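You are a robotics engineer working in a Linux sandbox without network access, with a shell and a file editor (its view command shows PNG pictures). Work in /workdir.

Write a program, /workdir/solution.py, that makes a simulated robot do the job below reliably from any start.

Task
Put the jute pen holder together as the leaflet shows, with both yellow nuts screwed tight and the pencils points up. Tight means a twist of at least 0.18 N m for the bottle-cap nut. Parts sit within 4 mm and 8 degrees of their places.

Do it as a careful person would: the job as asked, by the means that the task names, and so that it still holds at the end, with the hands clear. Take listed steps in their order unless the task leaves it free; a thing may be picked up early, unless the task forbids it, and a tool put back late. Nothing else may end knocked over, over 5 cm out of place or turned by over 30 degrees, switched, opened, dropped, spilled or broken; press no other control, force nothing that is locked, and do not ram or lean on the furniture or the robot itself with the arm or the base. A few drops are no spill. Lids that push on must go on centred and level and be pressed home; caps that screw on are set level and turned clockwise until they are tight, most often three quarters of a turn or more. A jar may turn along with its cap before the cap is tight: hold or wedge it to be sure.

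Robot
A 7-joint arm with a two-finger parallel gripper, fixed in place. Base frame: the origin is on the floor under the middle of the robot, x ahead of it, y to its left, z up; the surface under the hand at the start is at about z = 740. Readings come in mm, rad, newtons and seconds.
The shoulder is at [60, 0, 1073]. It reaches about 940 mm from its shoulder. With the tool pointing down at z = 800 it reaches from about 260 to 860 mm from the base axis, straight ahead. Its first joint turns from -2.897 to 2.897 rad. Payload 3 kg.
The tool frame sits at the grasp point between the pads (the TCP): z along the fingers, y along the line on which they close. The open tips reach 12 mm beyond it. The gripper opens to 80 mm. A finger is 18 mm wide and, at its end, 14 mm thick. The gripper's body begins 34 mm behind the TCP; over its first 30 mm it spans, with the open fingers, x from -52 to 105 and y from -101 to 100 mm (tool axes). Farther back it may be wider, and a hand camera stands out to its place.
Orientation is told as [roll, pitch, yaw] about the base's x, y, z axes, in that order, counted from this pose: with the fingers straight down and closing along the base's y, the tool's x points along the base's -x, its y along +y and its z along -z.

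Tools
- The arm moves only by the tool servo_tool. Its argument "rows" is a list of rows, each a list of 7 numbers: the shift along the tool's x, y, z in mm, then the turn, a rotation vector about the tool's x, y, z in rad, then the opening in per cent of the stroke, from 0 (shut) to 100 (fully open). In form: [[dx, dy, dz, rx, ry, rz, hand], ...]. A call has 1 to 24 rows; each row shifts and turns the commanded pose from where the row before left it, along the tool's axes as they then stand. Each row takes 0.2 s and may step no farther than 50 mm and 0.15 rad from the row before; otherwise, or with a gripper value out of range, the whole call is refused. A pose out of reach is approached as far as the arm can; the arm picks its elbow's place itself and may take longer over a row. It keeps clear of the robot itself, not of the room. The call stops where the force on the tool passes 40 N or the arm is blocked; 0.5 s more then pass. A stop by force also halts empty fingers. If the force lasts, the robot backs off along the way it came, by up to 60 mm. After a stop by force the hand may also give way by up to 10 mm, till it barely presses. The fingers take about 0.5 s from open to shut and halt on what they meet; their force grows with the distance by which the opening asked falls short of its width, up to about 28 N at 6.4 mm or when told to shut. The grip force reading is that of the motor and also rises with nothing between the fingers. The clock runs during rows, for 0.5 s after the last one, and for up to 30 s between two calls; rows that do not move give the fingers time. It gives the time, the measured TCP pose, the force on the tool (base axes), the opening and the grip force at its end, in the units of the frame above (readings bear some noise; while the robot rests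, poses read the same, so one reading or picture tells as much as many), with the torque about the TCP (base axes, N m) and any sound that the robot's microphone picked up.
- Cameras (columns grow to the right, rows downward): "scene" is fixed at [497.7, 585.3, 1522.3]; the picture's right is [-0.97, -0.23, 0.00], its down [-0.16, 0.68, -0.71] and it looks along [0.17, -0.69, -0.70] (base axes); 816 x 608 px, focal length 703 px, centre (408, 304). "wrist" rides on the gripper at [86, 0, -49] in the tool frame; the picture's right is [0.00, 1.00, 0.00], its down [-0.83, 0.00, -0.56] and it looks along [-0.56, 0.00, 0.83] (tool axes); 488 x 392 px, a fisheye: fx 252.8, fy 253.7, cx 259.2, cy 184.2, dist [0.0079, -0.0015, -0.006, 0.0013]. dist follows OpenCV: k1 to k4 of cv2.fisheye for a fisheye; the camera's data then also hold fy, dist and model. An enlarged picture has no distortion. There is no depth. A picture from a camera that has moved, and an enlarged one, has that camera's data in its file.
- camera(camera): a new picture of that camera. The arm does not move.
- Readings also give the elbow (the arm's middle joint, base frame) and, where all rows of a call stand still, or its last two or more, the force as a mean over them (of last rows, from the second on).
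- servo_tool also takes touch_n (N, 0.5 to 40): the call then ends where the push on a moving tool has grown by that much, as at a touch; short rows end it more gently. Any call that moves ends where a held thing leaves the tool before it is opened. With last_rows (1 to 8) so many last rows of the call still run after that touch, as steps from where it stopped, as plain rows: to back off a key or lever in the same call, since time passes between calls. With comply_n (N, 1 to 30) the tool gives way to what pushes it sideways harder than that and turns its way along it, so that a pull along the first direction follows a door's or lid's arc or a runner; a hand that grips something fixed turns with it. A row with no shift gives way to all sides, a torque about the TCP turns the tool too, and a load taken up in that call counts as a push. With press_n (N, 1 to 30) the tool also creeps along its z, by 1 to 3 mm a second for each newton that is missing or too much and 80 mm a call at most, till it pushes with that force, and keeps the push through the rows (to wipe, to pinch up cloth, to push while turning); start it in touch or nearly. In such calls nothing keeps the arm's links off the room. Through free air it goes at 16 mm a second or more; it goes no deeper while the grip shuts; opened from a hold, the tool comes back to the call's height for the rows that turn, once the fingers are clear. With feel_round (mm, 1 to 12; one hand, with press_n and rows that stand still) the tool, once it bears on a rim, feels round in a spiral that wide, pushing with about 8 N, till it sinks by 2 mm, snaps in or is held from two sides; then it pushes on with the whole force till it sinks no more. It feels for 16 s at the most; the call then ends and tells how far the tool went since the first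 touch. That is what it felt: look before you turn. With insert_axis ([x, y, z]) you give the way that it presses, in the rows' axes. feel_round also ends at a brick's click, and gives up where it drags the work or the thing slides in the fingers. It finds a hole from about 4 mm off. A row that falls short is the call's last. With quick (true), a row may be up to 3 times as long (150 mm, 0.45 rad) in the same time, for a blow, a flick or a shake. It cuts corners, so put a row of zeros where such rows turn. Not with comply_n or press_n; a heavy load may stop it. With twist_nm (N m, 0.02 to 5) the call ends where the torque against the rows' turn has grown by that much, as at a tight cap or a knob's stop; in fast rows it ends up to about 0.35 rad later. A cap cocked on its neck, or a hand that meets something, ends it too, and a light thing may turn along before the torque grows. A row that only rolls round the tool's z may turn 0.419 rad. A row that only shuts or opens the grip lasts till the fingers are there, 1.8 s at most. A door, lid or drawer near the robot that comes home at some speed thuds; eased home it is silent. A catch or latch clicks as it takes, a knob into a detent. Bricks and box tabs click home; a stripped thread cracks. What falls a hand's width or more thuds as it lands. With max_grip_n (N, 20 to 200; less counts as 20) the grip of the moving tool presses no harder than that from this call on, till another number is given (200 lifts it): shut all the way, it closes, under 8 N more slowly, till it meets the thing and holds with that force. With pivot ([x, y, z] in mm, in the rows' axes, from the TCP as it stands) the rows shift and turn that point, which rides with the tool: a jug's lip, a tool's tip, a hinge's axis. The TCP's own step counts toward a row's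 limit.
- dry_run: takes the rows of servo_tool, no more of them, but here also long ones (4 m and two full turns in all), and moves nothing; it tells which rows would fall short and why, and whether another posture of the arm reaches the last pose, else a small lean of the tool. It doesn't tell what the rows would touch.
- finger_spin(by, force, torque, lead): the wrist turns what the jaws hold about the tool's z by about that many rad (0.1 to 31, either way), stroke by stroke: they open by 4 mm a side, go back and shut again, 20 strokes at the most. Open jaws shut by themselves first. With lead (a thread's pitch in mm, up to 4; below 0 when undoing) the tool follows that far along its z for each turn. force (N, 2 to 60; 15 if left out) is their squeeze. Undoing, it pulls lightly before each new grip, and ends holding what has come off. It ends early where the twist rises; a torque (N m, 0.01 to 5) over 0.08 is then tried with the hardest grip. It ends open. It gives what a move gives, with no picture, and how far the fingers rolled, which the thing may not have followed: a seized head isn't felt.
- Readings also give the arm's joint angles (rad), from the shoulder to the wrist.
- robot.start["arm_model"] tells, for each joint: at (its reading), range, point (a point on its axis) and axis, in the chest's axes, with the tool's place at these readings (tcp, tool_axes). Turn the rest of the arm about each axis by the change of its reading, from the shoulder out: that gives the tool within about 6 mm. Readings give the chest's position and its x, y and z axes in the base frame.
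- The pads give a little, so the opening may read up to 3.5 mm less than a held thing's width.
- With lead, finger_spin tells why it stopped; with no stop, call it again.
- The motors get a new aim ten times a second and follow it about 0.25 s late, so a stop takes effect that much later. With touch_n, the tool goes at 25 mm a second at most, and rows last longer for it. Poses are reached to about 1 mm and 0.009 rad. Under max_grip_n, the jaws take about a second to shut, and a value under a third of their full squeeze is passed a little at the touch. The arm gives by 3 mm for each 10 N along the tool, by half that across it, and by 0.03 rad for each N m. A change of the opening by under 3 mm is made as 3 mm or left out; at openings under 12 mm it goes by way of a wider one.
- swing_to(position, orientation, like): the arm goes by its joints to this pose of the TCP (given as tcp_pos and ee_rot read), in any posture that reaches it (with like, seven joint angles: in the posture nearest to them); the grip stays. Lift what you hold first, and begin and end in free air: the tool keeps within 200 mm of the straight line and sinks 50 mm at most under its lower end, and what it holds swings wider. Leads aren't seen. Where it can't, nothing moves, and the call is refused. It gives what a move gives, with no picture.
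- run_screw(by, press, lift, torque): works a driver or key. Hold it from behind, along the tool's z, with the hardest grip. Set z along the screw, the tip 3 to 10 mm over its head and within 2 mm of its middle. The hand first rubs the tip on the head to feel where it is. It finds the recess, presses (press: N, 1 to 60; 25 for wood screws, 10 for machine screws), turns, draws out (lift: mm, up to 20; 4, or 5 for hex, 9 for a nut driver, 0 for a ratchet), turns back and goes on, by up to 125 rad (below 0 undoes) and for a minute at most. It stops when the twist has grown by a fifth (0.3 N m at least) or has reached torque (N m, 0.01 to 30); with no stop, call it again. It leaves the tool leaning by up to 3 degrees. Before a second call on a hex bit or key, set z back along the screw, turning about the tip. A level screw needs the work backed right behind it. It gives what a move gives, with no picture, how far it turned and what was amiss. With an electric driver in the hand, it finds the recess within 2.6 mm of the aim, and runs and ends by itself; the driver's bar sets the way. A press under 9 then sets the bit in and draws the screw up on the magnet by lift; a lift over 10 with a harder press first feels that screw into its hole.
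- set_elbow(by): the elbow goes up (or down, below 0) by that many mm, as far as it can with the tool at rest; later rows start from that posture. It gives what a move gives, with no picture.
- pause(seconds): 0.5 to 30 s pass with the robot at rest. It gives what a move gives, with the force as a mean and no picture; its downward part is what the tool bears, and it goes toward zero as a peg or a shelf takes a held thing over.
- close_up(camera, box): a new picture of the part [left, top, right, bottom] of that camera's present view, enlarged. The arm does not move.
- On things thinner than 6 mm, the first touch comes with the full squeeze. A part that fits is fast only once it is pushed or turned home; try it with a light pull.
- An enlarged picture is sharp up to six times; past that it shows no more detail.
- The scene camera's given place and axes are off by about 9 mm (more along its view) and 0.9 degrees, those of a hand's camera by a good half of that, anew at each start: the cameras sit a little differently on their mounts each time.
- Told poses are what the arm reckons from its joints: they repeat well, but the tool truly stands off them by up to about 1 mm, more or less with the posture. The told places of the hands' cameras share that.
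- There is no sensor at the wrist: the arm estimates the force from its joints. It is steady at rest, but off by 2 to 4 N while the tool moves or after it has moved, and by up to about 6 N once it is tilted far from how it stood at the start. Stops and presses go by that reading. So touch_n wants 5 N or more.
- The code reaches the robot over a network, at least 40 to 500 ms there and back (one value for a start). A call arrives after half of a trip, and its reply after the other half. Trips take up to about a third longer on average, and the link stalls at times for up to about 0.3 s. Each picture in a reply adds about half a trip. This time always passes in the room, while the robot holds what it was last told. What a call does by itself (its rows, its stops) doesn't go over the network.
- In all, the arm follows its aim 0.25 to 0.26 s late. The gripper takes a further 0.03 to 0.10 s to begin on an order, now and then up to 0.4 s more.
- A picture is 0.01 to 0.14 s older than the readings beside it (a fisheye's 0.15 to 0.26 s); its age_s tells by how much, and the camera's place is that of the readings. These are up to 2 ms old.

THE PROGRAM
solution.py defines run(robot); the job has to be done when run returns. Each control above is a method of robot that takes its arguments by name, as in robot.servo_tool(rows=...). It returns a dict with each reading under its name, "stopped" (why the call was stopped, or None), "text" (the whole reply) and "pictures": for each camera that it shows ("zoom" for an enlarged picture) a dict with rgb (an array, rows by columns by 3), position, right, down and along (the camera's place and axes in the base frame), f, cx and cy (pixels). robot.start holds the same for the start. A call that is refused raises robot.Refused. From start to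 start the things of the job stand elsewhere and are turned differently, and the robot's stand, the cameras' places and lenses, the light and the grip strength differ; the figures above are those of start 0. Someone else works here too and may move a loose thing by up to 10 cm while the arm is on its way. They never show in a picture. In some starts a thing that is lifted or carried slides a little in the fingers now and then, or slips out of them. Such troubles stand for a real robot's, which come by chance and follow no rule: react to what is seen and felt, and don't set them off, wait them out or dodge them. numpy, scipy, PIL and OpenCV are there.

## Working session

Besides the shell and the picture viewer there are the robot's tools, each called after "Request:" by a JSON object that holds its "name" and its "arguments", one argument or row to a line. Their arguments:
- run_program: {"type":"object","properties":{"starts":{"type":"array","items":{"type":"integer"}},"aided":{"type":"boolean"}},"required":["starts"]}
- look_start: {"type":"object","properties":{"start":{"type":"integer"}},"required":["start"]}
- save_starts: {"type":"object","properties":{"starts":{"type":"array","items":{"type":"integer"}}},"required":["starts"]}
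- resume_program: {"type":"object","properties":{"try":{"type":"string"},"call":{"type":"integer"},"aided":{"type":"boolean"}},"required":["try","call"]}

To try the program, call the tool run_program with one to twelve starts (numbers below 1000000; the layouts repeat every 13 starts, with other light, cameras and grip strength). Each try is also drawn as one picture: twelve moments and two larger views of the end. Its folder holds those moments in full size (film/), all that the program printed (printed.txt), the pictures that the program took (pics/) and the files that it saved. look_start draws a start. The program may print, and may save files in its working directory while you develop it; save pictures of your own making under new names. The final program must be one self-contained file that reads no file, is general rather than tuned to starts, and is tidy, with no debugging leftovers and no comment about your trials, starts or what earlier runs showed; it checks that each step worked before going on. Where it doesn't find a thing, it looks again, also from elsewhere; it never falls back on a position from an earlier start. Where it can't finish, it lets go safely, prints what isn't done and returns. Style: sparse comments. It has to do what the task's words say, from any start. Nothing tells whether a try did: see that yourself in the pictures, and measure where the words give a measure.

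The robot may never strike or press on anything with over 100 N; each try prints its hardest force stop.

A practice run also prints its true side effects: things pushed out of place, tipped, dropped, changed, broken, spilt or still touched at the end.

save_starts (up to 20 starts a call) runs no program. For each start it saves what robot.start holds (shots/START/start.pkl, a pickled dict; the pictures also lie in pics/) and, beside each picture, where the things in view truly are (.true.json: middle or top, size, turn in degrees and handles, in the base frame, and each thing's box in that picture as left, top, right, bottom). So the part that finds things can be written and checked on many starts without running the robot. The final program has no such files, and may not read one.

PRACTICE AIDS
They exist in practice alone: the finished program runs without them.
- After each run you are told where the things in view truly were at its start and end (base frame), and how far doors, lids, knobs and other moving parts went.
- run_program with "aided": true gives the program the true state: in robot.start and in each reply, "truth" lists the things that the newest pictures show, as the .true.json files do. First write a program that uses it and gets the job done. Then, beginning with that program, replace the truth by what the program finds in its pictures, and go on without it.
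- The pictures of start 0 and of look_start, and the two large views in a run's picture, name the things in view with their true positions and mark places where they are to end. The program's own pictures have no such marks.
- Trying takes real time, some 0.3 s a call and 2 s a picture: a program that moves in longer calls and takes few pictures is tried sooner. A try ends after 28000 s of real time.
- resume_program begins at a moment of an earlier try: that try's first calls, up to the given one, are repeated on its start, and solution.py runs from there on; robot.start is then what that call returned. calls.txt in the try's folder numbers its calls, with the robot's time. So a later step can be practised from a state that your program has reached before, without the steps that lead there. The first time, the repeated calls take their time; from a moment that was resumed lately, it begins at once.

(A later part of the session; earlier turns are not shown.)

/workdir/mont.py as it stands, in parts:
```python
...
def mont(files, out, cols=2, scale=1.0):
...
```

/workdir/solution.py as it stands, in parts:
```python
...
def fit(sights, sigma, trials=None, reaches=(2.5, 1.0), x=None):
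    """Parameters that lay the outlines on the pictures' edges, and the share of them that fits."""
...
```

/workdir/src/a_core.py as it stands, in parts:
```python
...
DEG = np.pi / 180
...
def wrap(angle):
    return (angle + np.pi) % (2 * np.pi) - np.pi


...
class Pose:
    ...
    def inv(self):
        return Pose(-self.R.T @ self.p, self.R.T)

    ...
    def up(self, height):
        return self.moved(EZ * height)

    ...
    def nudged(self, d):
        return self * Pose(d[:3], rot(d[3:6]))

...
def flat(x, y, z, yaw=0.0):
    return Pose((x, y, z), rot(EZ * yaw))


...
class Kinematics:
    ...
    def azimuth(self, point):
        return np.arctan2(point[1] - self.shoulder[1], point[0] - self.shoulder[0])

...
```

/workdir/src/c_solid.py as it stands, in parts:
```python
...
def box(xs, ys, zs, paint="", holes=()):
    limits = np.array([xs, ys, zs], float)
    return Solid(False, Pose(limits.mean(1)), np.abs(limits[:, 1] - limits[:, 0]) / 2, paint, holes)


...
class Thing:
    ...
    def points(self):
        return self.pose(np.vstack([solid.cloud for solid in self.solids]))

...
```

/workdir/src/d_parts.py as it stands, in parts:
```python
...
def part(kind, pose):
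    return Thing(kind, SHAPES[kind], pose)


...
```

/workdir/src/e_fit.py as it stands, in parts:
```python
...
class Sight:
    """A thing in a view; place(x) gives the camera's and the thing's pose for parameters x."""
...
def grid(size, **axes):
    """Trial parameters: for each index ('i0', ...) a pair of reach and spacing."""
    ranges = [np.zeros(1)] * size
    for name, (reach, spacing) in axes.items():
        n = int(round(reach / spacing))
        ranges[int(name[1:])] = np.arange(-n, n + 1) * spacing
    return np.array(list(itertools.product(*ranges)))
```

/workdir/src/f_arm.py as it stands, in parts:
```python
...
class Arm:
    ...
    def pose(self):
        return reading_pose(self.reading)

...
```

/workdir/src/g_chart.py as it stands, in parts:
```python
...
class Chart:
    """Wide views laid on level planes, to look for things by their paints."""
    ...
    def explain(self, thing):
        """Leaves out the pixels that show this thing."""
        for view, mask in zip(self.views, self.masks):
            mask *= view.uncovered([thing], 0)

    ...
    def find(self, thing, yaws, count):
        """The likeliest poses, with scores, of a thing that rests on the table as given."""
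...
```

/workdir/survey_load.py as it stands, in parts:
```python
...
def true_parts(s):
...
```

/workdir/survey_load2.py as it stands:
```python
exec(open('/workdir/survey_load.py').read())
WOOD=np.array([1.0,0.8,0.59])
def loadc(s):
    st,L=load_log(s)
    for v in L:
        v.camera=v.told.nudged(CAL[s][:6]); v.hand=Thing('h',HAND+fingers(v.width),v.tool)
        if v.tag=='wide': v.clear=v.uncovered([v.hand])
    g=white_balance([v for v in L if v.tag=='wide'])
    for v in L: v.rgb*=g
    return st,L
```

```bash
cd /workdir; cat src/g_chart.py src/g_world.py src/h_plan.py; cat t_plan.py
```

```text
# ---------------------------------------------------------------- searching the table

CELL = 2.5
MARKS = ("teal", "green", "red", "yellow", "orange", "blue", "brass", "block", "marble", "copper", "hole", "beech")


def stencil(thing):
    """For each of a thing's paints: its height and where it shows from above."""
    reach = max(np.abs(thing.pose(s.edges(EZ, 10)[0])[:, :2]).max() for s in thing.solids) * 1.15 + 14
    axis = np.arange(-int(reach / CELL), int(reach / CELL) + 1) * CELL
    x, y = np.meshgrid(axis, axis)
    eye = EZ * 2e4
    rays = unit(np.column_stack([x.ravel(), y.ravel(), 0 * x.ravel()]) - eye)
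    paints = cast([thing], eye, rays)[1]
    filled = [Solid(s.round, s.pose, s.half, "") for s in thing.solids]
    heights = eye[2] + rays[:, 2] * cast([Thing("", filled, thing.pose)], eye, rays)[0]
    return [(paint, round(np.median(heights[paints == paint])), (paints == paint).reshape(x.shape))
            for paint in MARKS if (paints == paint).sum() > 3]


class Chart:
    """Wide views laid on level planes, to look for things by their paints."""

    def __init__(self, views, table, centre, reach):
        self.views, self.table = views, table
        axis = np.arange(-reach, reach, CELL)
        self.x, self.y = np.meshgrid(centre[0] + axis, centre[1] + axis)
        self.masks = [view.clear.astype(np.float32) for view in views]
        self.places = {}

    def explain(self, thing):
        """Leaves out the pixels that show this thing."""
        for view, mask in zip(self.views, self.masks):
            mask *= view.uncovered([thing], 0)

    def samples(self, paint, height):
        if height not in self.places:
            points = np.stack([self.x, self.y, np.full(self.x.shape, self.table + height)], -1)
            self.places[height] = [view.project(points).astype(np.float32) for view in self.views]
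        for view, mask, uv in zip(self.views, self.masks, self.places[height]):
            if paint in ("hole", "beech"):
                light = np.log(view.rgb.sum(-1) + 20)
                light -= cv2.GaussianBlur(light, (0, 0), 5 if paint == "hole" else 14)
                like = soft((-0.25 - light) / 0.1) if paint == "hole" else soft((light - 0.1) / 0.08)
                like = like * (likeness(view.rgb, paint) if paint == "beech" else 1)
            else:
                like = likeness(view.rgb, paint)
            yield view.sample(uv, like.astype(np.float32)), view.sample(uv, mask) * view.inside(uv)

    def layer(self, paint, height):
        likes, seen = map(np.array, zip(*self.samples(paint, height)))
        count = seen.sum(0)
        return (likes * seen).sum(0) / (count + 0.3), count / (count + 0.3)

    def find(self, thing, yaws, count):
        """The likeliest poses, with scores, of a thing that rests on the table as given."""
        layers = [(*self.layer(paint, height), mask) for paint, height, mask in stencil(thing)]
        best, turn = np.full(self.x.shape, -1.0), np.zeros(self.x.shape)
        for yaw in yaws:
            score = 0
            for like, seen, mask in layers:
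                spin = cv2.getRotationMatrix2D((len(mask) // 2,) * 2, -yaw / DEG, 1)
                inner = cv2.warpAffine(mask.astype(np.float32), spin, mask.shape)
                away = ndimage.distance_transform_edt(inner < 0.5) * CELL
                outer = ((away > 4) & (away < 11)).astype(np.float32)
                shown = np.maximum(cv2.filter2D(seen, -1, inner / inner.sum()), 0.6)
                score = score + cv2.filter2D(like, -1, inner / inner.sum() - outer / outer.sum()) / shown
            better = score > best
            best[better], turn[better] = score[better], yaw
        found = []
        for _ in range(count):
            at = np.unravel_index(best.argmax(), best.shape)
            found.append((best[at] / len(layers), flat(self.x[at], self.y[at], self.table, turn[at]) * thing.pose))
            best[np.hypot(self.x - self.x[at], self.y - self.y[at]) < 26] = -1
        return found


# ---------------------------------------------------------------- what stands where

class World:
    def __init__(self, table):
        self.table = table
        self.base = None
        self.loose, self.fitted, self.fixed, self.walls = [], [], [], []
        self.clutter = np.zeros((0, 2))

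    def things(self, *without):
        everything = [self.base, *self.fitted, *self.loose, *self.fixed]
        return [thing for thing in everything if thing and not any(thing is other for other in without)]

    def obstacles(self, point, *without, reach=300):
        """Points of what surely stands near a point, and of how high unknown things may stand."""
        low, high = (np.column_stack([self.clutter, np.full(len(self.clutter), self.table + height)])
                     for height in (26, 53))
        known = np.vstack([low, *(thing.points() for thing in self.things(*without) + self.walls)])
        return [p[np.linalg.norm(p[:, :2] - point[:2], axis=1) < reach] for p in (known, high)]

    def arm_room(self, joints):
        """How far wrist and forearm keep from the walls and the leaflet."""
        points = np.linspace(joints[3], joints[5], 5)
        big = self.walls + [thing for thing in self.fixed if thing.kind == "leaflet"]
        return min([100] + [thing.distance(points).min() - 70 for thing in big])


# ---------------------------------------------------------------- choosing grasps

PAD = 3.0
ROUND = np.arange(0, 360, 10) * DEG
TWOFOLD = np.array([0, np.pi])


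class Grasp:
    """The tool's pose in a part's frame, with the pads' middle at a point of it."""

    def __init__(self, point, width, tilt, yaw=0, roll=0, cost=0.0):
        axes = tool_axes(yaw * DEG, tilt * DEG, roll * DEG)
        self.pose = Pose(np.array(point, float) - axes[:, 2] * PAD, axes)
        self.width, self.cost = width, cost + 0.4 * (tilt / 20) ** 2 + 0.1 * abs(roll)


def over(floor, tilt):
    """The lowest height of the pads' middle that keeps the tips off a floor."""
    return floor + 10.6 * np.cos(tilt * DEG) + 8.5 * abs(np.sin(tilt * DEG))


def grasps(kind):
    """The ways to hold a part, and the turns about its axis that leave it the same."""
    tilts = (0, 10, 18, 25, 32, 40, 47, -10, -20, -30, -38, -46)
    if kind.endswith("can"):
        top = TALL if kind == "tall can" else SHORT
        return [Grasp((0, 0, top - 17), 50, t) for t in tilts], ROUND
    if kind == "reel":
        return [Grasp((0, 0, h), 26, t, cost=c) for t in tilts for h, c in ((21, 0), (27, 1.5))], ROUND
    if kind == "nut":
        return [Grasp((0, 0, over(0, t)), 30, t) for t in tilts], ROUND
    if kind.endswith("bangle"):
        return [Grasp((0, 0, over(0, t)), 60, t) for t in tilts], ROUND
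    if kind == "yoke":
        return [Grasp((x, 0, max(z, over(floor, t))), width, t, roll=r, cost=x / 60)
                for x, z, width, floor in ((46, 3, 68, -6), (54, 3, 68, -6), (79, 2.5, 32, -12))
                for t in (0, 8, 16, 25) for r in (0, -5, 5, -10, 10) if width * np.tan(abs(r) * DEG) < 7], TWOFOLD
    if kind.endswith("divider"):
        height = DIVIDER - 7
        faces = [Grasp((x, 0, height), 4, t, cost=abs(x) / 20) for x in (0, 13, -13) for t in tilts]
        return faces + [Grasp((0, 0, height), 50, t, yaw=90, cost=0.3) for t in tilts], TWOFOLD
    return [Grasp((np.sign(t) * 1.5, 0, z), 7, t, cost=abs(z - 72) / 10 + abs(t - 54) / 40 - 0.4 * (t / 20) ** 2)
            for z in (62, 72, 82) for t in (46, 54, 62, 70, -68, -78)], np.arange(0, 360, 6) * DEG


def clearance(solids, tool, points):
    local = tool.inv()(points)
    near = local[(np.abs(local - (20, 0, -80)) < (115, 130, 125)).all(1)]
    return min([25.0] + [solid.distance(near).min() for solid in solids if len(near)])


def way_out(tool):
    """Upwards, in the plane between the pads."""
    return unit(EZ - tool.R[:, 1] * tool.R[2, 1])


HAND_POINTS = np.vstack([solid.edges(EZ, 40)[0] for solid in HAND])


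class Stance:
    """A pose of the tool on a part, how wide the fingers may open there, and what speaks against it."""

    def __init__(self, pose, spin, opening, room, cost):
        self.pose, self.spin, self.opening, self.room, self.cost = pose, spin, opening, room, cost
        self.joints = None


class Planner:
    def __init__(self, kin, world):
        self.kin, self.world = kin, world

    def stance(self, pose, spin, width, obstacles, gaps):
        hard, tall = obstacles
        tips = pose([(x, y * (width / 2 + 19), 12) for x in (-7, 7) for y in SIDES])
        body = min(clearance(HAND, pose, hard), pose(HAND_POINTS)[:, 2].min() - self.world.table)
        if body < 0.5 or tips[:, 2].min() < self.world.table + 0.3:
            return None
        options = []
        for gap in gaps:
            opening = min(width + 2 * gap, 80)
            room = clearance(fingers(opening), pose, hard)
            options.append((0.3 * max(0, 3.5 - room) ** 2 + 0.3 * (gaps[0] - gap), opening, room))
            if room > 3.5:
                break
        cost, opening, room = min(options)
        if room < 0:
            return None
        cost += 0.06 * max(0, 9 - body) ** 2 + 3 * (clearance(HAND, pose, tall) < 3)
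        heading = np.arctan2(-pose.R[0, 1], pose.R[1, 1])
        cost += 0.25 * abs(wrap(heading - self.kin.azimuth(pose.p)))
        return Stance(pose, spin, opening, min(room, body), cost)

    def reachable(self, stance, rise):
        """Adds the arm's posture and strain to a stance."""
        q = self.kin.posture(stance.pose)
        high = None if q is None else self.kin.solve(stance.pose.up(rise), q)
        if high is None or self.world.arm_room(self.kin.forward(q)[1]) < 0:
            return False
        stance.joints = q
        stance.cost += max(self.kin.strain(q), self.kin.strain(high))
        return True

    def stances(self, pose, grasp, spins, obstacles, gaps):
        tools = (pose * Pose(R=rot(EZ * spin)) * grasp.pose for spin in spins)
        found = (self.stance(tool, spin, grasp.width, obstacles, gaps)
                 for tool, spin in zip(tools, spins) if tool.R[2, 2] < -0.15 and abs(tool.R[2, 1]) < 0.45)
        return [stance for stance in found if stance]

    def best(self, stances, rise):
        best = None
        for stance in sorted(stances, key=lambda s: s.cost):
            if best and best.cost <= stance.cost:
                break
            if self.reachable(stance, rise) and (not best or stance.cost < best.cost):
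                best = stance
        return best

    def stroke(self, stances):
        """The longest clockwise run of stances, told by its first one."""
        usable = {round(s.spin / DEG / 10) % 36: s for s in stances
                  if s.room > 2.5 and self.reachable(s, 50) and s.cost < 5}
        best = None
        for first, stance in usable.items():
            steps = 0
            while steps < 14 and (first - steps - 1) % 36 in usable:
                a, b = (usable[(first - steps - k) % 36].joints for k in (0, 1))
                if np.abs(a - b).max() > 0.6:
                    break
                steps += 1
            if steps >= 4:
                cost = np.mean([usable[(first - k) % 36].cost for k in range(steps + 1)]) + 25 / steps
                if not best or cost < best[0]:
                    best = cost, stance, steps * 10 * DEG
        if best:
            best[1].cost, best[1].stroke = best[0], best[2]
            return best[1]

    def plan(self, thing, goal, host=None, drop=0, screw=False):
        """The best grasp with its stances at the part and at its goal, or None."""
        family, spins = grasps(thing.kind)
        here = self.world.obstacles(thing.pose.p, thing)
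        there = self.world.obstacles(goal.p, thing)
        own = part(thing.kind, Pose()).points()
        best = None
        for grasp in sorted(family, key=lambda g: g.cost):
            if best and best[0] <= grasp.cost:
                break
            if clearance(HAND, grasp.pose, own) < 2:
                continue
            lifts = [h for h in range(0, drop + 1, 2) if not host or min(
                clearance(HAND, goal.up(h) * grasp.pose, host.points()) - 1.5,
                clearance(fingers(grasp.width), goal.up(h) * grasp.pose, host.points())) > 1]
            if not lifts:
                continue
            pick = self.best(self.stances(thing.pose, grasp, spins, here, (7, 5, 3)), 50)
            if not pick:
                continue
            options = self.stances(goal.up(lifts[0]), grasp, spins, there, (4, 3))
            put = self.stroke(options) if screw else self.best(options, 60)
            if put:
                put.lift = lifts[0]
                cost = grasp.cost + pick.cost + put.cost + 0.12 * put.lift
                if not best or cost < best[0]:
                    best = cost, grasp, pick, put
        return best
exec(open('/workdir/survey_load2.py').read())
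import time
def goals(B):
    g=lambda u,v,z,yaw=0:B*flat(u,v,z,yaw)
    return [('short can',g(33,16,17),{}),('tall can',g(-33,16,17),{}),('reel',g(-105,16,17),{}),('reel',g(105,16,17),{}),('yoke',g(0,16,51),{}),
    ('nut',g(-105,16,56),dict(screw=True)),('nut',g(105,16,56),dict(screw=True)),
    ('red bangle',g(-33,16,56),dict(host=1,drop=60)),('green bangle',g(33,16,56),dict(host=0,drop=30)),('green bangle',g(-33,16,68),dict(host=1,drop=48)),('red bangle',g(33,16,68),dict(host=0,drop=12)),
    ('orange divider',g(33,16,47),dict(host=0,drop=10)),('blue divider',g(33,16,47,np.pi/2),dict(host=0,drop=10)),
    ('red pencil',g(-42,-41,19),{}),('yellow pencil',g(0,-41,19),{}),('blue pencil',g(42,-41,19),{})]
for s in map(int,sys.argv[1:]):
    st,L=loadc(s); P=true_parts(s); W=[v for v in L if v.tag=='wide']; D={p.kind:p for p in P}
    Y=D['yoke'].pose; T=Y.up(-16)
    w=World(740); w.base=D['base']; w.loose=[p for p in P if p.kind!='base']
    ch=Chart(W,740,Y((0,-120,0)),560)
    if sum(p.kind=='nut' for p in P)<2:
        ch.explain(D['nut']); w.loose.append(part('nut',ch.find(part('nut',Pose()),[0],1)[0][1]))
    lf=T*flat(-15,95,0,0)
    x,sh=fit([Sight(v,part('leaflet',lf),lambda x,v=v:(v.camera,lf.nudged([x[0],x[1],0,0,0,x[2]])),[v.hand],5) for v in W],[50,50,.2],grid(3,i0=(60,6),i1=(45,3),i2=(.2,.015)),(8,4,3))
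    w.fixed=[part('leaflet',lf.nudged([x[0],x[1],0,0,0,x[2]])),part('cradle',T),part('divider rack',T*Pose((-205,-15.5,0))),part('pencil rack',T*Pose((217,-25,0)))]
    w.walls=[Thing('wall',[box((-402,-400),(-600,500),(0,600))],T)]
    kin=Kinematics(st); pl=Planner(kin,w); print('start',s,'leaflet',x,round(sh,2))
    for kind,goal,o in goals(w.base.pose):
        o=dict(o)
        if 'host' in o: o['host']=w.fitted[o['host']]
        t=time.time(); c=[p for p in w.loose if p.kind==kind]
        c.sort(key=lambda p:-np.linalg.norm(p.pose.p[:2]-kin.shoulder[:2])); th=c[0]
        r=pl.plan(th,goal,**o); rr=np.linalg.norm(th.pose.p[:2]-kin.shoulder[:2])
        if r:
            cost,g,a,b=r; tilt=np.degrees(np.arccos(-g.pose.R[2,2])); hd=lambda q:np.degrees(wrap(np.arctan2(-q.R[0,1],q.R[1,1])-w.base.pose.yaw))
            print(f"  {kind:15s} r{rr:.0f} {time.time()-t:4.1f}s cost {cost:4.1f} w{g.width} at {np.round(g.pose((0,0,3)))} tilt {tilt:.0f} | pick hd {hd(a.pose):4.0f} open {a.opening} room {a.room:4.1f} q4 {a.joints[3]:.2f} c {a.cost:.1f} | put hd {hd(b.pose):4.0f} room {b.room:4.1f} lift {b.lift} c {b.cost:.1f}", np.degrees(getattr(b,'stroke',0)).round() or '')
        else:
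            print(f"  {kind:15s} r{rr:.0f} {time.time()-t:4.1f}s NO PLAN")
            if kind=='yoke':
                here=w.obstacles(th.pose.p,th); there=w.obstacles(goal.p,th)
                for g in grasps(kind)[0]:
                    if abs(g.pose.R[2,1])>.1: continue
                    o=[]
                    for P0,ob in ((th.pose,here),(goal,there)):
                        for sp in TWOFOLD:
                            tl=P0*Pose(R=rot(EZ*sp))*g.pose; o.append('%5.1f/%5.1f/%d'%(clearance(HAND,tl,ob[0]),clearance(fingers(g.width+6),tl,ob[0]),kin.posture(tl) is not None))
                    print('     ',np.round(g.pose((0,0,3))),np.round(np.degrees(g.pose.R[:,2])),*o)
        w.loose.remove(th); w.fitted.append(part(kind,goal))
```

```bash
cd /workdir; cat dev.py survey_load.py survey_load2.py exp2.py t_cal.py t_det.py t_fing.py; ls runs runs/007_start13 runs/007_start13/pics | head -80
```

```text
import pickle, sys, glob, json
sys.path.insert(0,'/workdir')
from mont import mont
for f in sorted(glob.glob('/workdir/src/[a-x]_*.py')): exec(compile(open(f).read(),f,'exec'))
def bgr(v): return np.ascontiguousarray(np.clip(v.rgb if hasattr(v,'rgb') else v,0,255).astype(np.uint8)[...,::-1])
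def start(s): return pickle.load(open(f'/workdir/shots/{s}/start.pkl','rb'))
def mount_of(st): return reading_pose(st).inv()*View(st['pictures']['wrist']).told
np.set_printoptions(precision=3,suppress=True,linewidth=170)
def draw(view,camera,thing,others=(),im=None,step=2.0):
    im=bgr(view) if im is None else im
    o=Outline(view,camera,thing,others,step)
    if len(o.uv):
        o.scan(1.0,14); o.match(np.zeros(len(o.uv)),0.4)
        for uv,w,of,s in zip(o.uv,o.weight,o.offset,o.scale):
            ok=w>0.12 and abs(of/s)<np.hypot(.4,.8/s)
            cv2.circle(im,(int(round(uv[0]*16)),int(round(uv[1]*16))),20,(255,80,0) if ok else (255,0,255),-1,cv2.LINE_AA,4)
    return im
from scipy.optimize import least_squares
def shapes(sol): return [s for solid in sol if solid.paint for s in (solid,*solid.holes)]
def dimfit(items,p0,sig,reaches=(3,1.5,1,0.7),step=1.5):
    """items: (view, f(p)->(camera,thing,others))"""
    keys=[k for k in p0 if sig.get(k,sig.get('*',0))>0]; p=dict(p0); S=np.array([sig.get(k,sig.get('*')) for k in keys]); x0=np.array([p0[k] for k in keys],float); x=x0.copy()
    def P(x): return {**p0,**dict(zip(keys,x))}
    for reach in reaches:
        J=[];r=[];w=[]
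        for v,f in items:
            c,t,oth=f(P(x)); o=Outline(v,c,t,oth,step)
            if not len(o.uv): continue
            o.scan(reach,14); o.match(np.zeros(len(o.uv)),reach*.5)
            sh=shapes(t.solids); U=np.zeros_like(o.points)
            for i,s in enumerate(sh): m=o.shape==i; U[m]=s.pose.inv()(o.points[m])/s.half
            cols=[]
            for d in np.eye(len(x))*1e-4:
                c2,t2,_=f(P(x+d)); Q=np.zeros_like(U)
                for i,s in enumerate(shapes(t2.solids)): m=o.shape==i; Q[m]=s.pose(U[m]*s.half)
                cols.append(((v.project(t2.pose(Q),c2)-o.uv)*o.normal).sum(1)/1e-4/o.scale)
            J.append(np.column_stack(cols)); r.append(o.offset/o.scale); w.append(o.weight)
        J=np.vstack(J); r=np.concatenate(r); w=np.concatenate(w); d=np.zeros(len(x))
        for n in (reach*.6,reach*.4,reach*.3,reach*.3,reach*.3):
            e=r-J@d; W=w/(1+(e/n)**2)**2/(2*n)**2
            d=np.linalg.solve((J.T*W)@J+np.diag(S**-2.),J.T@(W*r)-(x-x0)/S**2)
        x=x+d; e=r-J@d
    print('n',len(r),'med err',np.median(np.abs(e[w>.12])),'inl',np.mean((w>.12)&(np.abs(e)<.4)))
    return P(x)
def show(p): print({k:round(float(v),4 if abs(v)<.1 else 2) for k,v in p.items()})
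exec(open('/workdir/dev.py').read())
def load_log(s):
    f=glob.glob(f'/workdir/runs/00[78]_start{s}/log.pkl')[0]
    st=start(s); m=mount_of(st); out=[]
    for tag,rgb,p,R,ff,c,dist,rd in pickle.load(open(f,'rb')):
        pic=dict(rgb=rgb,position=p,right=R[:,0],down=R[:,1],along=R[:,2],f=ff[0],fy=ff[1],cx=c[0],cy=c[1],dist=dist,model='fisheye' if dist is not None else None)
        v=View(pic,m,rd['grip_width']); v.tag=tag; v.reading=rd; out.append(v)
    return st,out
def truth(s):
    T={}
    for k in (s%13,s%13+13,s%13+26):
        for c in ('scene','wrist'):
            f=f'/workdir/shots/{k}/pics/000_{c}.true.json'
            try:
                for t in json.load(open(f))['things']: T[(t['name'],tuple(t['centre']))]=t
            except FileNotFoundError: pass
    return list(T.values())
WOOD=np.array([1.25,1.0,0.74])
def wb(views):
    px=np.vstack([v.rgb[20:240:3,60:430:3].reshape(-1,3) for v in views])+1
    c=np.log(px/px[:,1:2]); m=np.log(WOOD)
    for r in (0.25,0.1,0.06,0.06):
        m=np.median(c[np.abs(c-m).max(1)<r],0)
    return (WOOD/np.exp(m)).astype(np.float32)
def load(s):
    st,L=load_log(s); g=wb([v for v in L if v.tag=='wide'])
    for v in L: v.rgb*=g
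    return st,L,g
def tpose(T,name,i=0):
    t=[t for t in T if name in t['name']][i]; return flat(*t['centre'][:2],740,t['yaw']*DEG)
NAMES={'marble':'base','tall':'tall can','short':'short can','cotton':'reel','yoke':'yoke','nut':'nut','red bangle':'red bangle','green bangle':'green bangle','orange div':'orange divider','blue div':'blue divider','red col':'red pencil','yellow col':'yellow pencil','blue col':'blue pencil'}
def true_parts(s):
    T=truth(s); out=[]; ty=tpose(T,'yoke')
    for t in T:
        k=[v for n,v in NAMES.items() if n in t['name']][0]
        P=flat(*t['centre'][:2],740,t['yaw']*DEG)
        if k=='yoke': P=P.up(16)
        if 'divider' in k: P=P.up(4)
        if 'pencil' in k: P=flat(*t['centre'][:2],758,ty.yaw)*Pose((-67.5,0,0),rot(EY*90*DEG))
        out.append(part(k,P))
    return out
CAL=pickle.load(open('/workdir/cal.pkl','rb'))
def loadc(s):
    st,L,g=load(s)
    for v in L: v.camera=v.told.nudged(CAL[s][:6])
    return st,L
def vmask(v):
    h,w=v.rgb.shape[:2]; uv=np.mgrid[:h,:w][::-1].reshape(2,-1).T; r=v.rays(uv)
    d,_,_=cast([Thing('h',HAND+fingers(v.width),v.tool)],v.camera.p,r@v.camera.R.T)
    return ndimage.binary_erosion((np.isinf(d)&(r[:,2]>np.cos(60*DEG))).reshape(h,w),iterations=4).astype(np.float32)
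def mosaic(views,P):
    lay=[]
    for v in views:
        if not hasattr(v,'mk'): v.mk=vmask(v)
        q=v.project(P); c=v.sample(q); c[(v.sample(q,v.mk)<.99)|((P-v.camera.p)@v.camera.R[:,2]<0)]=np.nan; lay.append(c)
    import warnings; warnings.simplefilter('ignore')
    return bgr(np.nan_to_num(np.nanmean(lay,0)))
def load5():
    log=pickle.load(open('/workdir/runs/005_start0/log.pkl','rb')); st=start(0); m=mount_of(st); out=[]
    for tag,pic,rd,_ in log:
        v=View(pic,m,rd['grip_width']); v.tag=tag; v.camera=v.told.nudged([-2.19,-3.76,-1.62,-0.0003,-0.0044,-0.0123]); out.append(v)
    return out
def wire(im,v,thing,col=(0,255,255)):
    for so in thing.solids:
        p,_=so.edges(thing.pose.inv()(v.camera.p),1.0)
        for q in v.project(thing.pose(p)):
            if abs(q).max()<2000: cv2.circle(im,(int(q[0]*16),int(q[1]*16)),10,col,-1,cv2.LINE_AA,4)
    return im
exec(open('/workdir/survey_load.py').read())
WOOD=np.array([1.0,0.8,0.59])
def loadc(s):
    st,L=load_log(s)
    for v in L:
        v.camera=v.told.nudged(CAL[s][:6]); v.hand=Thing('h',HAND+fingers(v.width),v.tool)
        if v.tag=='wide': v.clear=v.uncovered([v.hand])
    g=white_balance([v for v in L if v.tag=='wide'])
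    for v in L: v.rgb*=g
    return st,L

import pickle
def run(robot):
    arm=Arm(robot); eyes=Eyes(arm); log=[]
    tr={t['name']:t for t in robot.start['truth']}
    def keep(tag,v):
        log.append((tag,v.rgb.astype(np.uint8),v.told.p,v.told.R,v.f,v.centre,v.dist,{k:x for k,x in arm.reading.items() if k not in('pictures','truth')}))
    Y=np.array(tr['plywood yoke']['centre']); b=tr['marble pen holder base']; B=flat(*b['centre'][:2],740,b['yaw']*DEG)
    S=arm.kin.shoulder; az=np.arctan2(Y[1]-S[1],Y[0]-S[0])
    def go(G):
        a=np.arctan2(G.p[1]-S[1],G.p[0]-S[0])
        q=arm.kin.solve(G,[a,0,0,2.1,0,1.0,np.clip(wrap(a-(G*Pose(R=DOWN)).yaw+.78)-.78,-3.6,2)])
        if q is None: print('no ik',G.p); return False
        q0=arm.joints; n=int(np.abs(q-q0).max()/0.11)+1
        arm.move(*[arm.kin.forward(q0+(q-q0)*i/n)[0] for i in range(1,n)],G,step=49,turn=.149)
        print(np.round(G.p),'err',np.round(arm.pose.p-G.p,1),np.round(arm.joints-q,2),arm.reading['stopped'],arm.reading['clock'])
        if np.abs(arm.joints-q).max()>.3:
            ok=arm.swing(G,q); print(' swing',ok,np.round(arm.pose.p-G.p,1),np.round(arm.joints-q,2),arm.reading['clock'])
        return True
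    for r,da in ((450,-10),(430,-40),(620,-18),(620,12),(450,18)):
        a=az+da*DEG; R=tool_axes(a,-20*DEG); c=eyes.camera(Pose(R=R))
        if go(Pose(np.array([S[0]+r*np.cos(a),S[1]+r*np.sin(a),1120])-c.p,R)): keep('wide',eyes.wide())
    a=np.arctan2(B.p[1]-S[1],B.p[0]-S[0])
    for yaw,tilt,dist in ((0,-20,270),(0,18,250),(-70,0,240),(70,0,240),(160,0,240)):
        if go(eyes.looking_at(B((0,0,25)),tool_axes(a+yaw*DEG,tilt*DEG),dist,8*DEG)):
            for u in (-65,65): keep('base',eyes.zoom(B((u,0,25)),80))
    for w in (80,30):
        arm.grip(w)
        for s in SIDES: keep('finger',eyes.zoom(arm.pose((0,s*(w/2+7),2)),17))
    pickle.dump(log,open('log.pkl','wb'))
exec(open('/workdir/survey_load.py').read())
import time
out={}; ims=[]
for s in range(13,26):
    st,L,g=load(s); T=truth(s); B0=tpose(T,'marble')
    F=[v for v in L if v.tag=='finger']; Z=[v for v in L if v.tag=='base']
    fs=[Sight(v,Thing('fingers',fingers(v.width,True),v.tool),lambda x,v=v:(v.told.nudged(x[:6]),v.tool),step=1.0) for v in F]
    xf,sf=fit(fs,[5,5,5,.012,.012,.012],grid(6,i0=(9,.75),i1=(9,.75),i2=(9,1.5)),reaches=(1.5,.8,.5))
    t=time.time()
    bs=[Sight(v,part('base',B0),lambda x,v=v:(v.told.nudged(x[:6]),B0.nudged(x[6:])),[Thing('h',HAND+fingers(v.width),v.tool)],step=3) for v in Z]
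    x,sb=fit(bs,[5,5,5,.012,.012,.012,10,10,10,.005,.005,.05],None,reaches=(5,2.5,1.2,.8),x=np.r_[xf,np.zeros(6)])
    print(s,g,'base',x[:3],x[3:6]*1000,'pose',x[6:9],x[9:]*1000,round(sb,2),'| finger-base',(xf-x[:6])*[1,1,1,1000,1000,1000],round(sf,2),round(time.time()-t,1))
    out[s]=x
    if s in (16,20):
        for v in Z[:6]: ims.append(draw(v,v.told.nudged(x[:6]),part('base',B0.nudged(x[6:])),[Thing('h',HAND+fingers(v.width),v.tool)]))
pickle.dump(out,open('cal.pkl','wb'))
mont(ims,'v/a.png',4,.9)
exec(open('/workdir/survey_load2.py').read())
import time
LY=Pose((-67.5,0,18),rot(EY*90*DEG))
K=[('yoke',Pose((0,0,16)),np.arange(0,180,6),1),('base',Pose(),np.arange(0,360,8),1),('tall can',Pose(),[0],1),('short can',Pose(),[0],1),
 ('orange divider',Pose((0,0,4)),np.arange(0,180,12),1),('blue divider',Pose((0,0,4)),np.arange(0,180,12),1),
 *[(c+' pencil',LY,np.arange(0,360,4),1) for c in ('red','yellow','blue')],('red bangle',Pose(),[0],2),('green bangle',Pose(),[0],2),('nut',Pose(),[0],2),('reel',Pose(),[0],2)]
for s in map(int,sys.argv[1:]):
    st,L=loadc(s); P=true_parts(s); W=[v for v in L if v.tag=='wide']
    Y=[p for p in P if p.kind=='yoke'][0].pose
    ch=Chart(W,740,Y((0,-120,0)),560); print('start',s)
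    for kind,rest,yaws,n in K:
        t=time.time(); f=ch.find(part(kind,rest),np.array(yaws)*DEG,n+2); t=time.time()-t
        o=[]
        for sc,pose in f:
            c=lambda p:p((0,0,60 if 'pencil' in kind else 0))
            d=min(np.linalg.norm(c(p.pose)-c(pose)) for p in P if p.kind==kind)
            th=part(kind,pose); Z=Pose(R=pose.R.T)
            pl=lambda x:pose.turned(x[2],c(pose)).moved((x[0],x[1],0))
            x,sh=fit([Sight(v,th,lambda x,v=v:(v.camera,pl(x)),[v.hand]) for v in W],[6,6,.1],None,(5,3))
            o.append(f"{sc:.2f}/{sh:.2f}({'ok %.0f'%d if d<22 else 'X %.0f,%.0f'%tuple(Y.inv()(pose.p)[:2])})")
        print(f'  {kind:15s} {t:.1f}s',*o)
        for sc,pose in f[:n]: ch.explain(part(kind,pose))
exec(open('/workdir/survey_load.py').read())
import time
def finger_sights(F):
    return [Sight(v,Thing('fingers',fingers(v.width,True),v.tool),lambda x,v=v:(v.told.nudged(x[:6]),v.tool),step=1.0) for v in F]
if __name__=='__main__':
  ims=[]
  for s in range(13,26):
    st,L=load_log(s)
    F=[v for v in L if v.tag=='finger']
    t=time.time()
    x,share=fit(finger_sights(F),[5,5,5,.012,.012,.012],grid(6,i0=(9,.75),i1=(9,.75),i2=(9,1.5)),reaches=(1.5,.8,.5))
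    print(s,x[:3],x[3:]*1000,round(share,2),round(time.time()-t,1),[v.width for v in F])
    if s in (13,16,20,23):
        for v in F: ims.append(draw(v,v.told.nudged(x),Thing('f',fingers(v.width,True),v.tool),step=1.0))
  mont(ims,'v/a.png',4,.9)
runs:
002_start0
003_start0
004_start0
005_start0
007_start13
007_start14
007_start15
007_start16
007_start17
007_start18
008_start19
008_start20
008_start21
008_start22
008_start23
008_start24
008_start25

runs/007_start13:
calls.txt
film
film.png
log.pkl
pics
printed.txt
solution.py

runs/007_start13/pics:
000_scene.json
000_scene.png
000_wrist.json
000_wrist.png
002_wrist.json
002_wrist.png
007_wrist.json
007_wrist.png
010_wrist.json
010_wrist.png
012_wrist.json
012_wrist.png
017_wrist.json
017_wrist.png
019_zoom.json
019_zoom.png
020_zoom.json
020_zoom.png
023_zoom.json
023_zoom.png
024_zoom.json
024_zoom.png
027_zoom.json
027_zoom.png
028_zoom.json
028_zoom.png
032_zoom.json
032_zoom.png
033_zoom.json
033_zoom.png
038_zoom.json
038_zoom.png
039_zoom.json
039_zoom.png
041_zoom.json
041_zoom.png
042_zoom.json
042_zoom.png
045_zoom.json
045_zoom.png
046_zoom.json
046_zoom.png
```

View /workdir/start0/pics/000_scene.png

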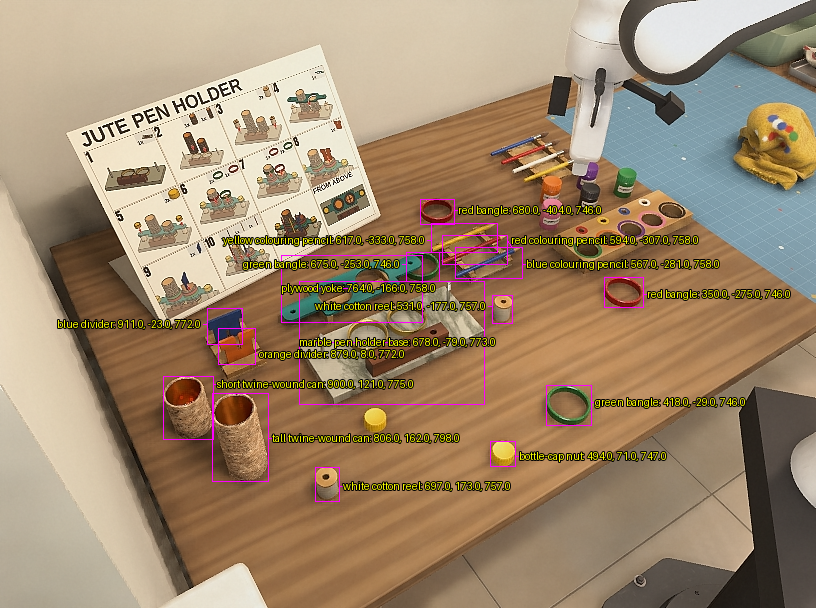

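```bash
cd /workdir; cat > t_map.py <<'E'
exec(open('/workdir/survey_load2.py').read())
ims=[]; ALL={}
for s in range(13,26):
    st,L=loadc(s); P=true_parts(s); W=[v for v in L if v.tag=='wide']; D={p.kind:p for p in P}
    Y=D['yoke'].pose; T=Y.up(-16); kin=Kinematics(st)
    ch=Chart(W,740,Y((0,-120,0)),560)
    if sum(p.kind=='nut' for p in P)<2:
        ch.explain(D['nut']); P.append(part('nut',ch.find(part('nut',Pose()),[0],1)[0][1]))
    lf=T*flat(-15,95,0,0)
    x,sh=fit([Sight(v,part('leaflet',lf),lambda x,v=v:(v.camera,lf.nudged([x[0],x[1],0,0,0,x[2]])),[v.hand],5) for v in W],[50,50,.2],grid(3,i0=(60,6),i1=(45,3),i2=(.2,.015)),(8,4,3))
    lf=lf.nudged([x[0],x[1],0,0,0,x[2]])
    ALL[s%13]=dict(parts=[(p.kind,p.pose.p,p.pose.R) for p in P],T=(T.p,T.R),lf=(lf.p,lf.R))
    k=0.62; im=np.full((int(800*k),int(900*k),3),255,np.uint8)
    px=lambda p:(T.inv()(p)[...,:2]*(1,-1)+(430,250))*k
    for th in P+[part('cradle',T),part('divider rack',T*Pose((-205,-15.5,0))),part('pencil rack',T*Pose((217,-25,0))),Thing('lf',[box((-211,211),(0,2),(0,2))],lf)]:
        for q in px(th.points()).astype(int):
            if 0<=q[0]<im.shape[1] and 0<=q[1]<im.shape[0]: im[q[1],q[0]]={'nut':(0,200,220),'reel':(200,0,200),'red bangle':(0,0,255),'green bangle':(0,160,0)}.get(th.kind,(90,90,90))
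    c=px(kin.shoulder).astype(int)
    for r in (700,800,880): cv2.circle(im,tuple(map(int,c)),int(r*k),(255,150,0),1)
    cv2.line(im,(int(25*k),0),(int(25*k),900),(0,0,0),1)
    cv2.putText(im,f'{s%13} sh {T.inv()(kin.shoulder).round()}',(20,20),0,.5,(0,0,0),1); ims.append(im)
    b=T.inv()*D['base'].pose
    print(s%13,'base',b.p.round(),round(b.yaw/DEG),'r',np.linalg.norm(D['base'].pose.p[:2]-kin.shoulder[:2]).round(),'az-v',round(wrap(kin.azimuth(D['base'].pose.p)-D['base'].pose.yaw-np.pi/2)/DEG),'yoke r',np.linalg.norm(Y.p[:2]-kin.shoulder[:2]).round(), len(P))
pickle.dump(ALL,open('layouts.pkl','wb'))
mont(ims[:6],'v/a.png',3,1);mont(ims[6:],'v/b.png',3,1)
E
python t_map.py
```

```text
0 base [  -3. -122.    0.] -2 r 623.0 az-v 39 yoke r 723.0 21
1 base [   2. -143.    0.] -2 r 586.0 az-v 26 yoke r 720.0 17
2 base [ -35. -119.    0.] -6 r 624.0 az-v 39 yoke r 712.0 24
3 base [ -44. -154.    0.] 2 r 604.0 az-v 40 yoke r 702.0 20
4 base [ -10. -120.    0.] -3 r 707.0 az-v 18 yoke r 822.0 20
5 base [  39. -151.    0.] -1 r 590.0 az-v 23 yoke r 745.0 17
6 base [   2. -120.    0.] 5 r 642.0 az-v 38 yoke r 736.0 17
7 base [ -46. -155.    0.] -12 r 606.0 az-v 55 yoke r 702.0 17
8 base [ -17. -116.    0.] -5 r 562.0 az-v 17 yoke r 673.0 17
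9 base [  -6. -184.    0.] 11 r 596.0 az-v 20 yoke r 757.0 17
10 base [   2. -130.    0.] -4 r 675.0 az-v 19 yoke r 802.0 18
11 base [   1. -114.    0.] -2 r 565.0 az-v 33 yoke r 666.0 18
12 base [   2. -144.    0.] 3 r 575.0 az-v 29 yoke r 703.0 18
```

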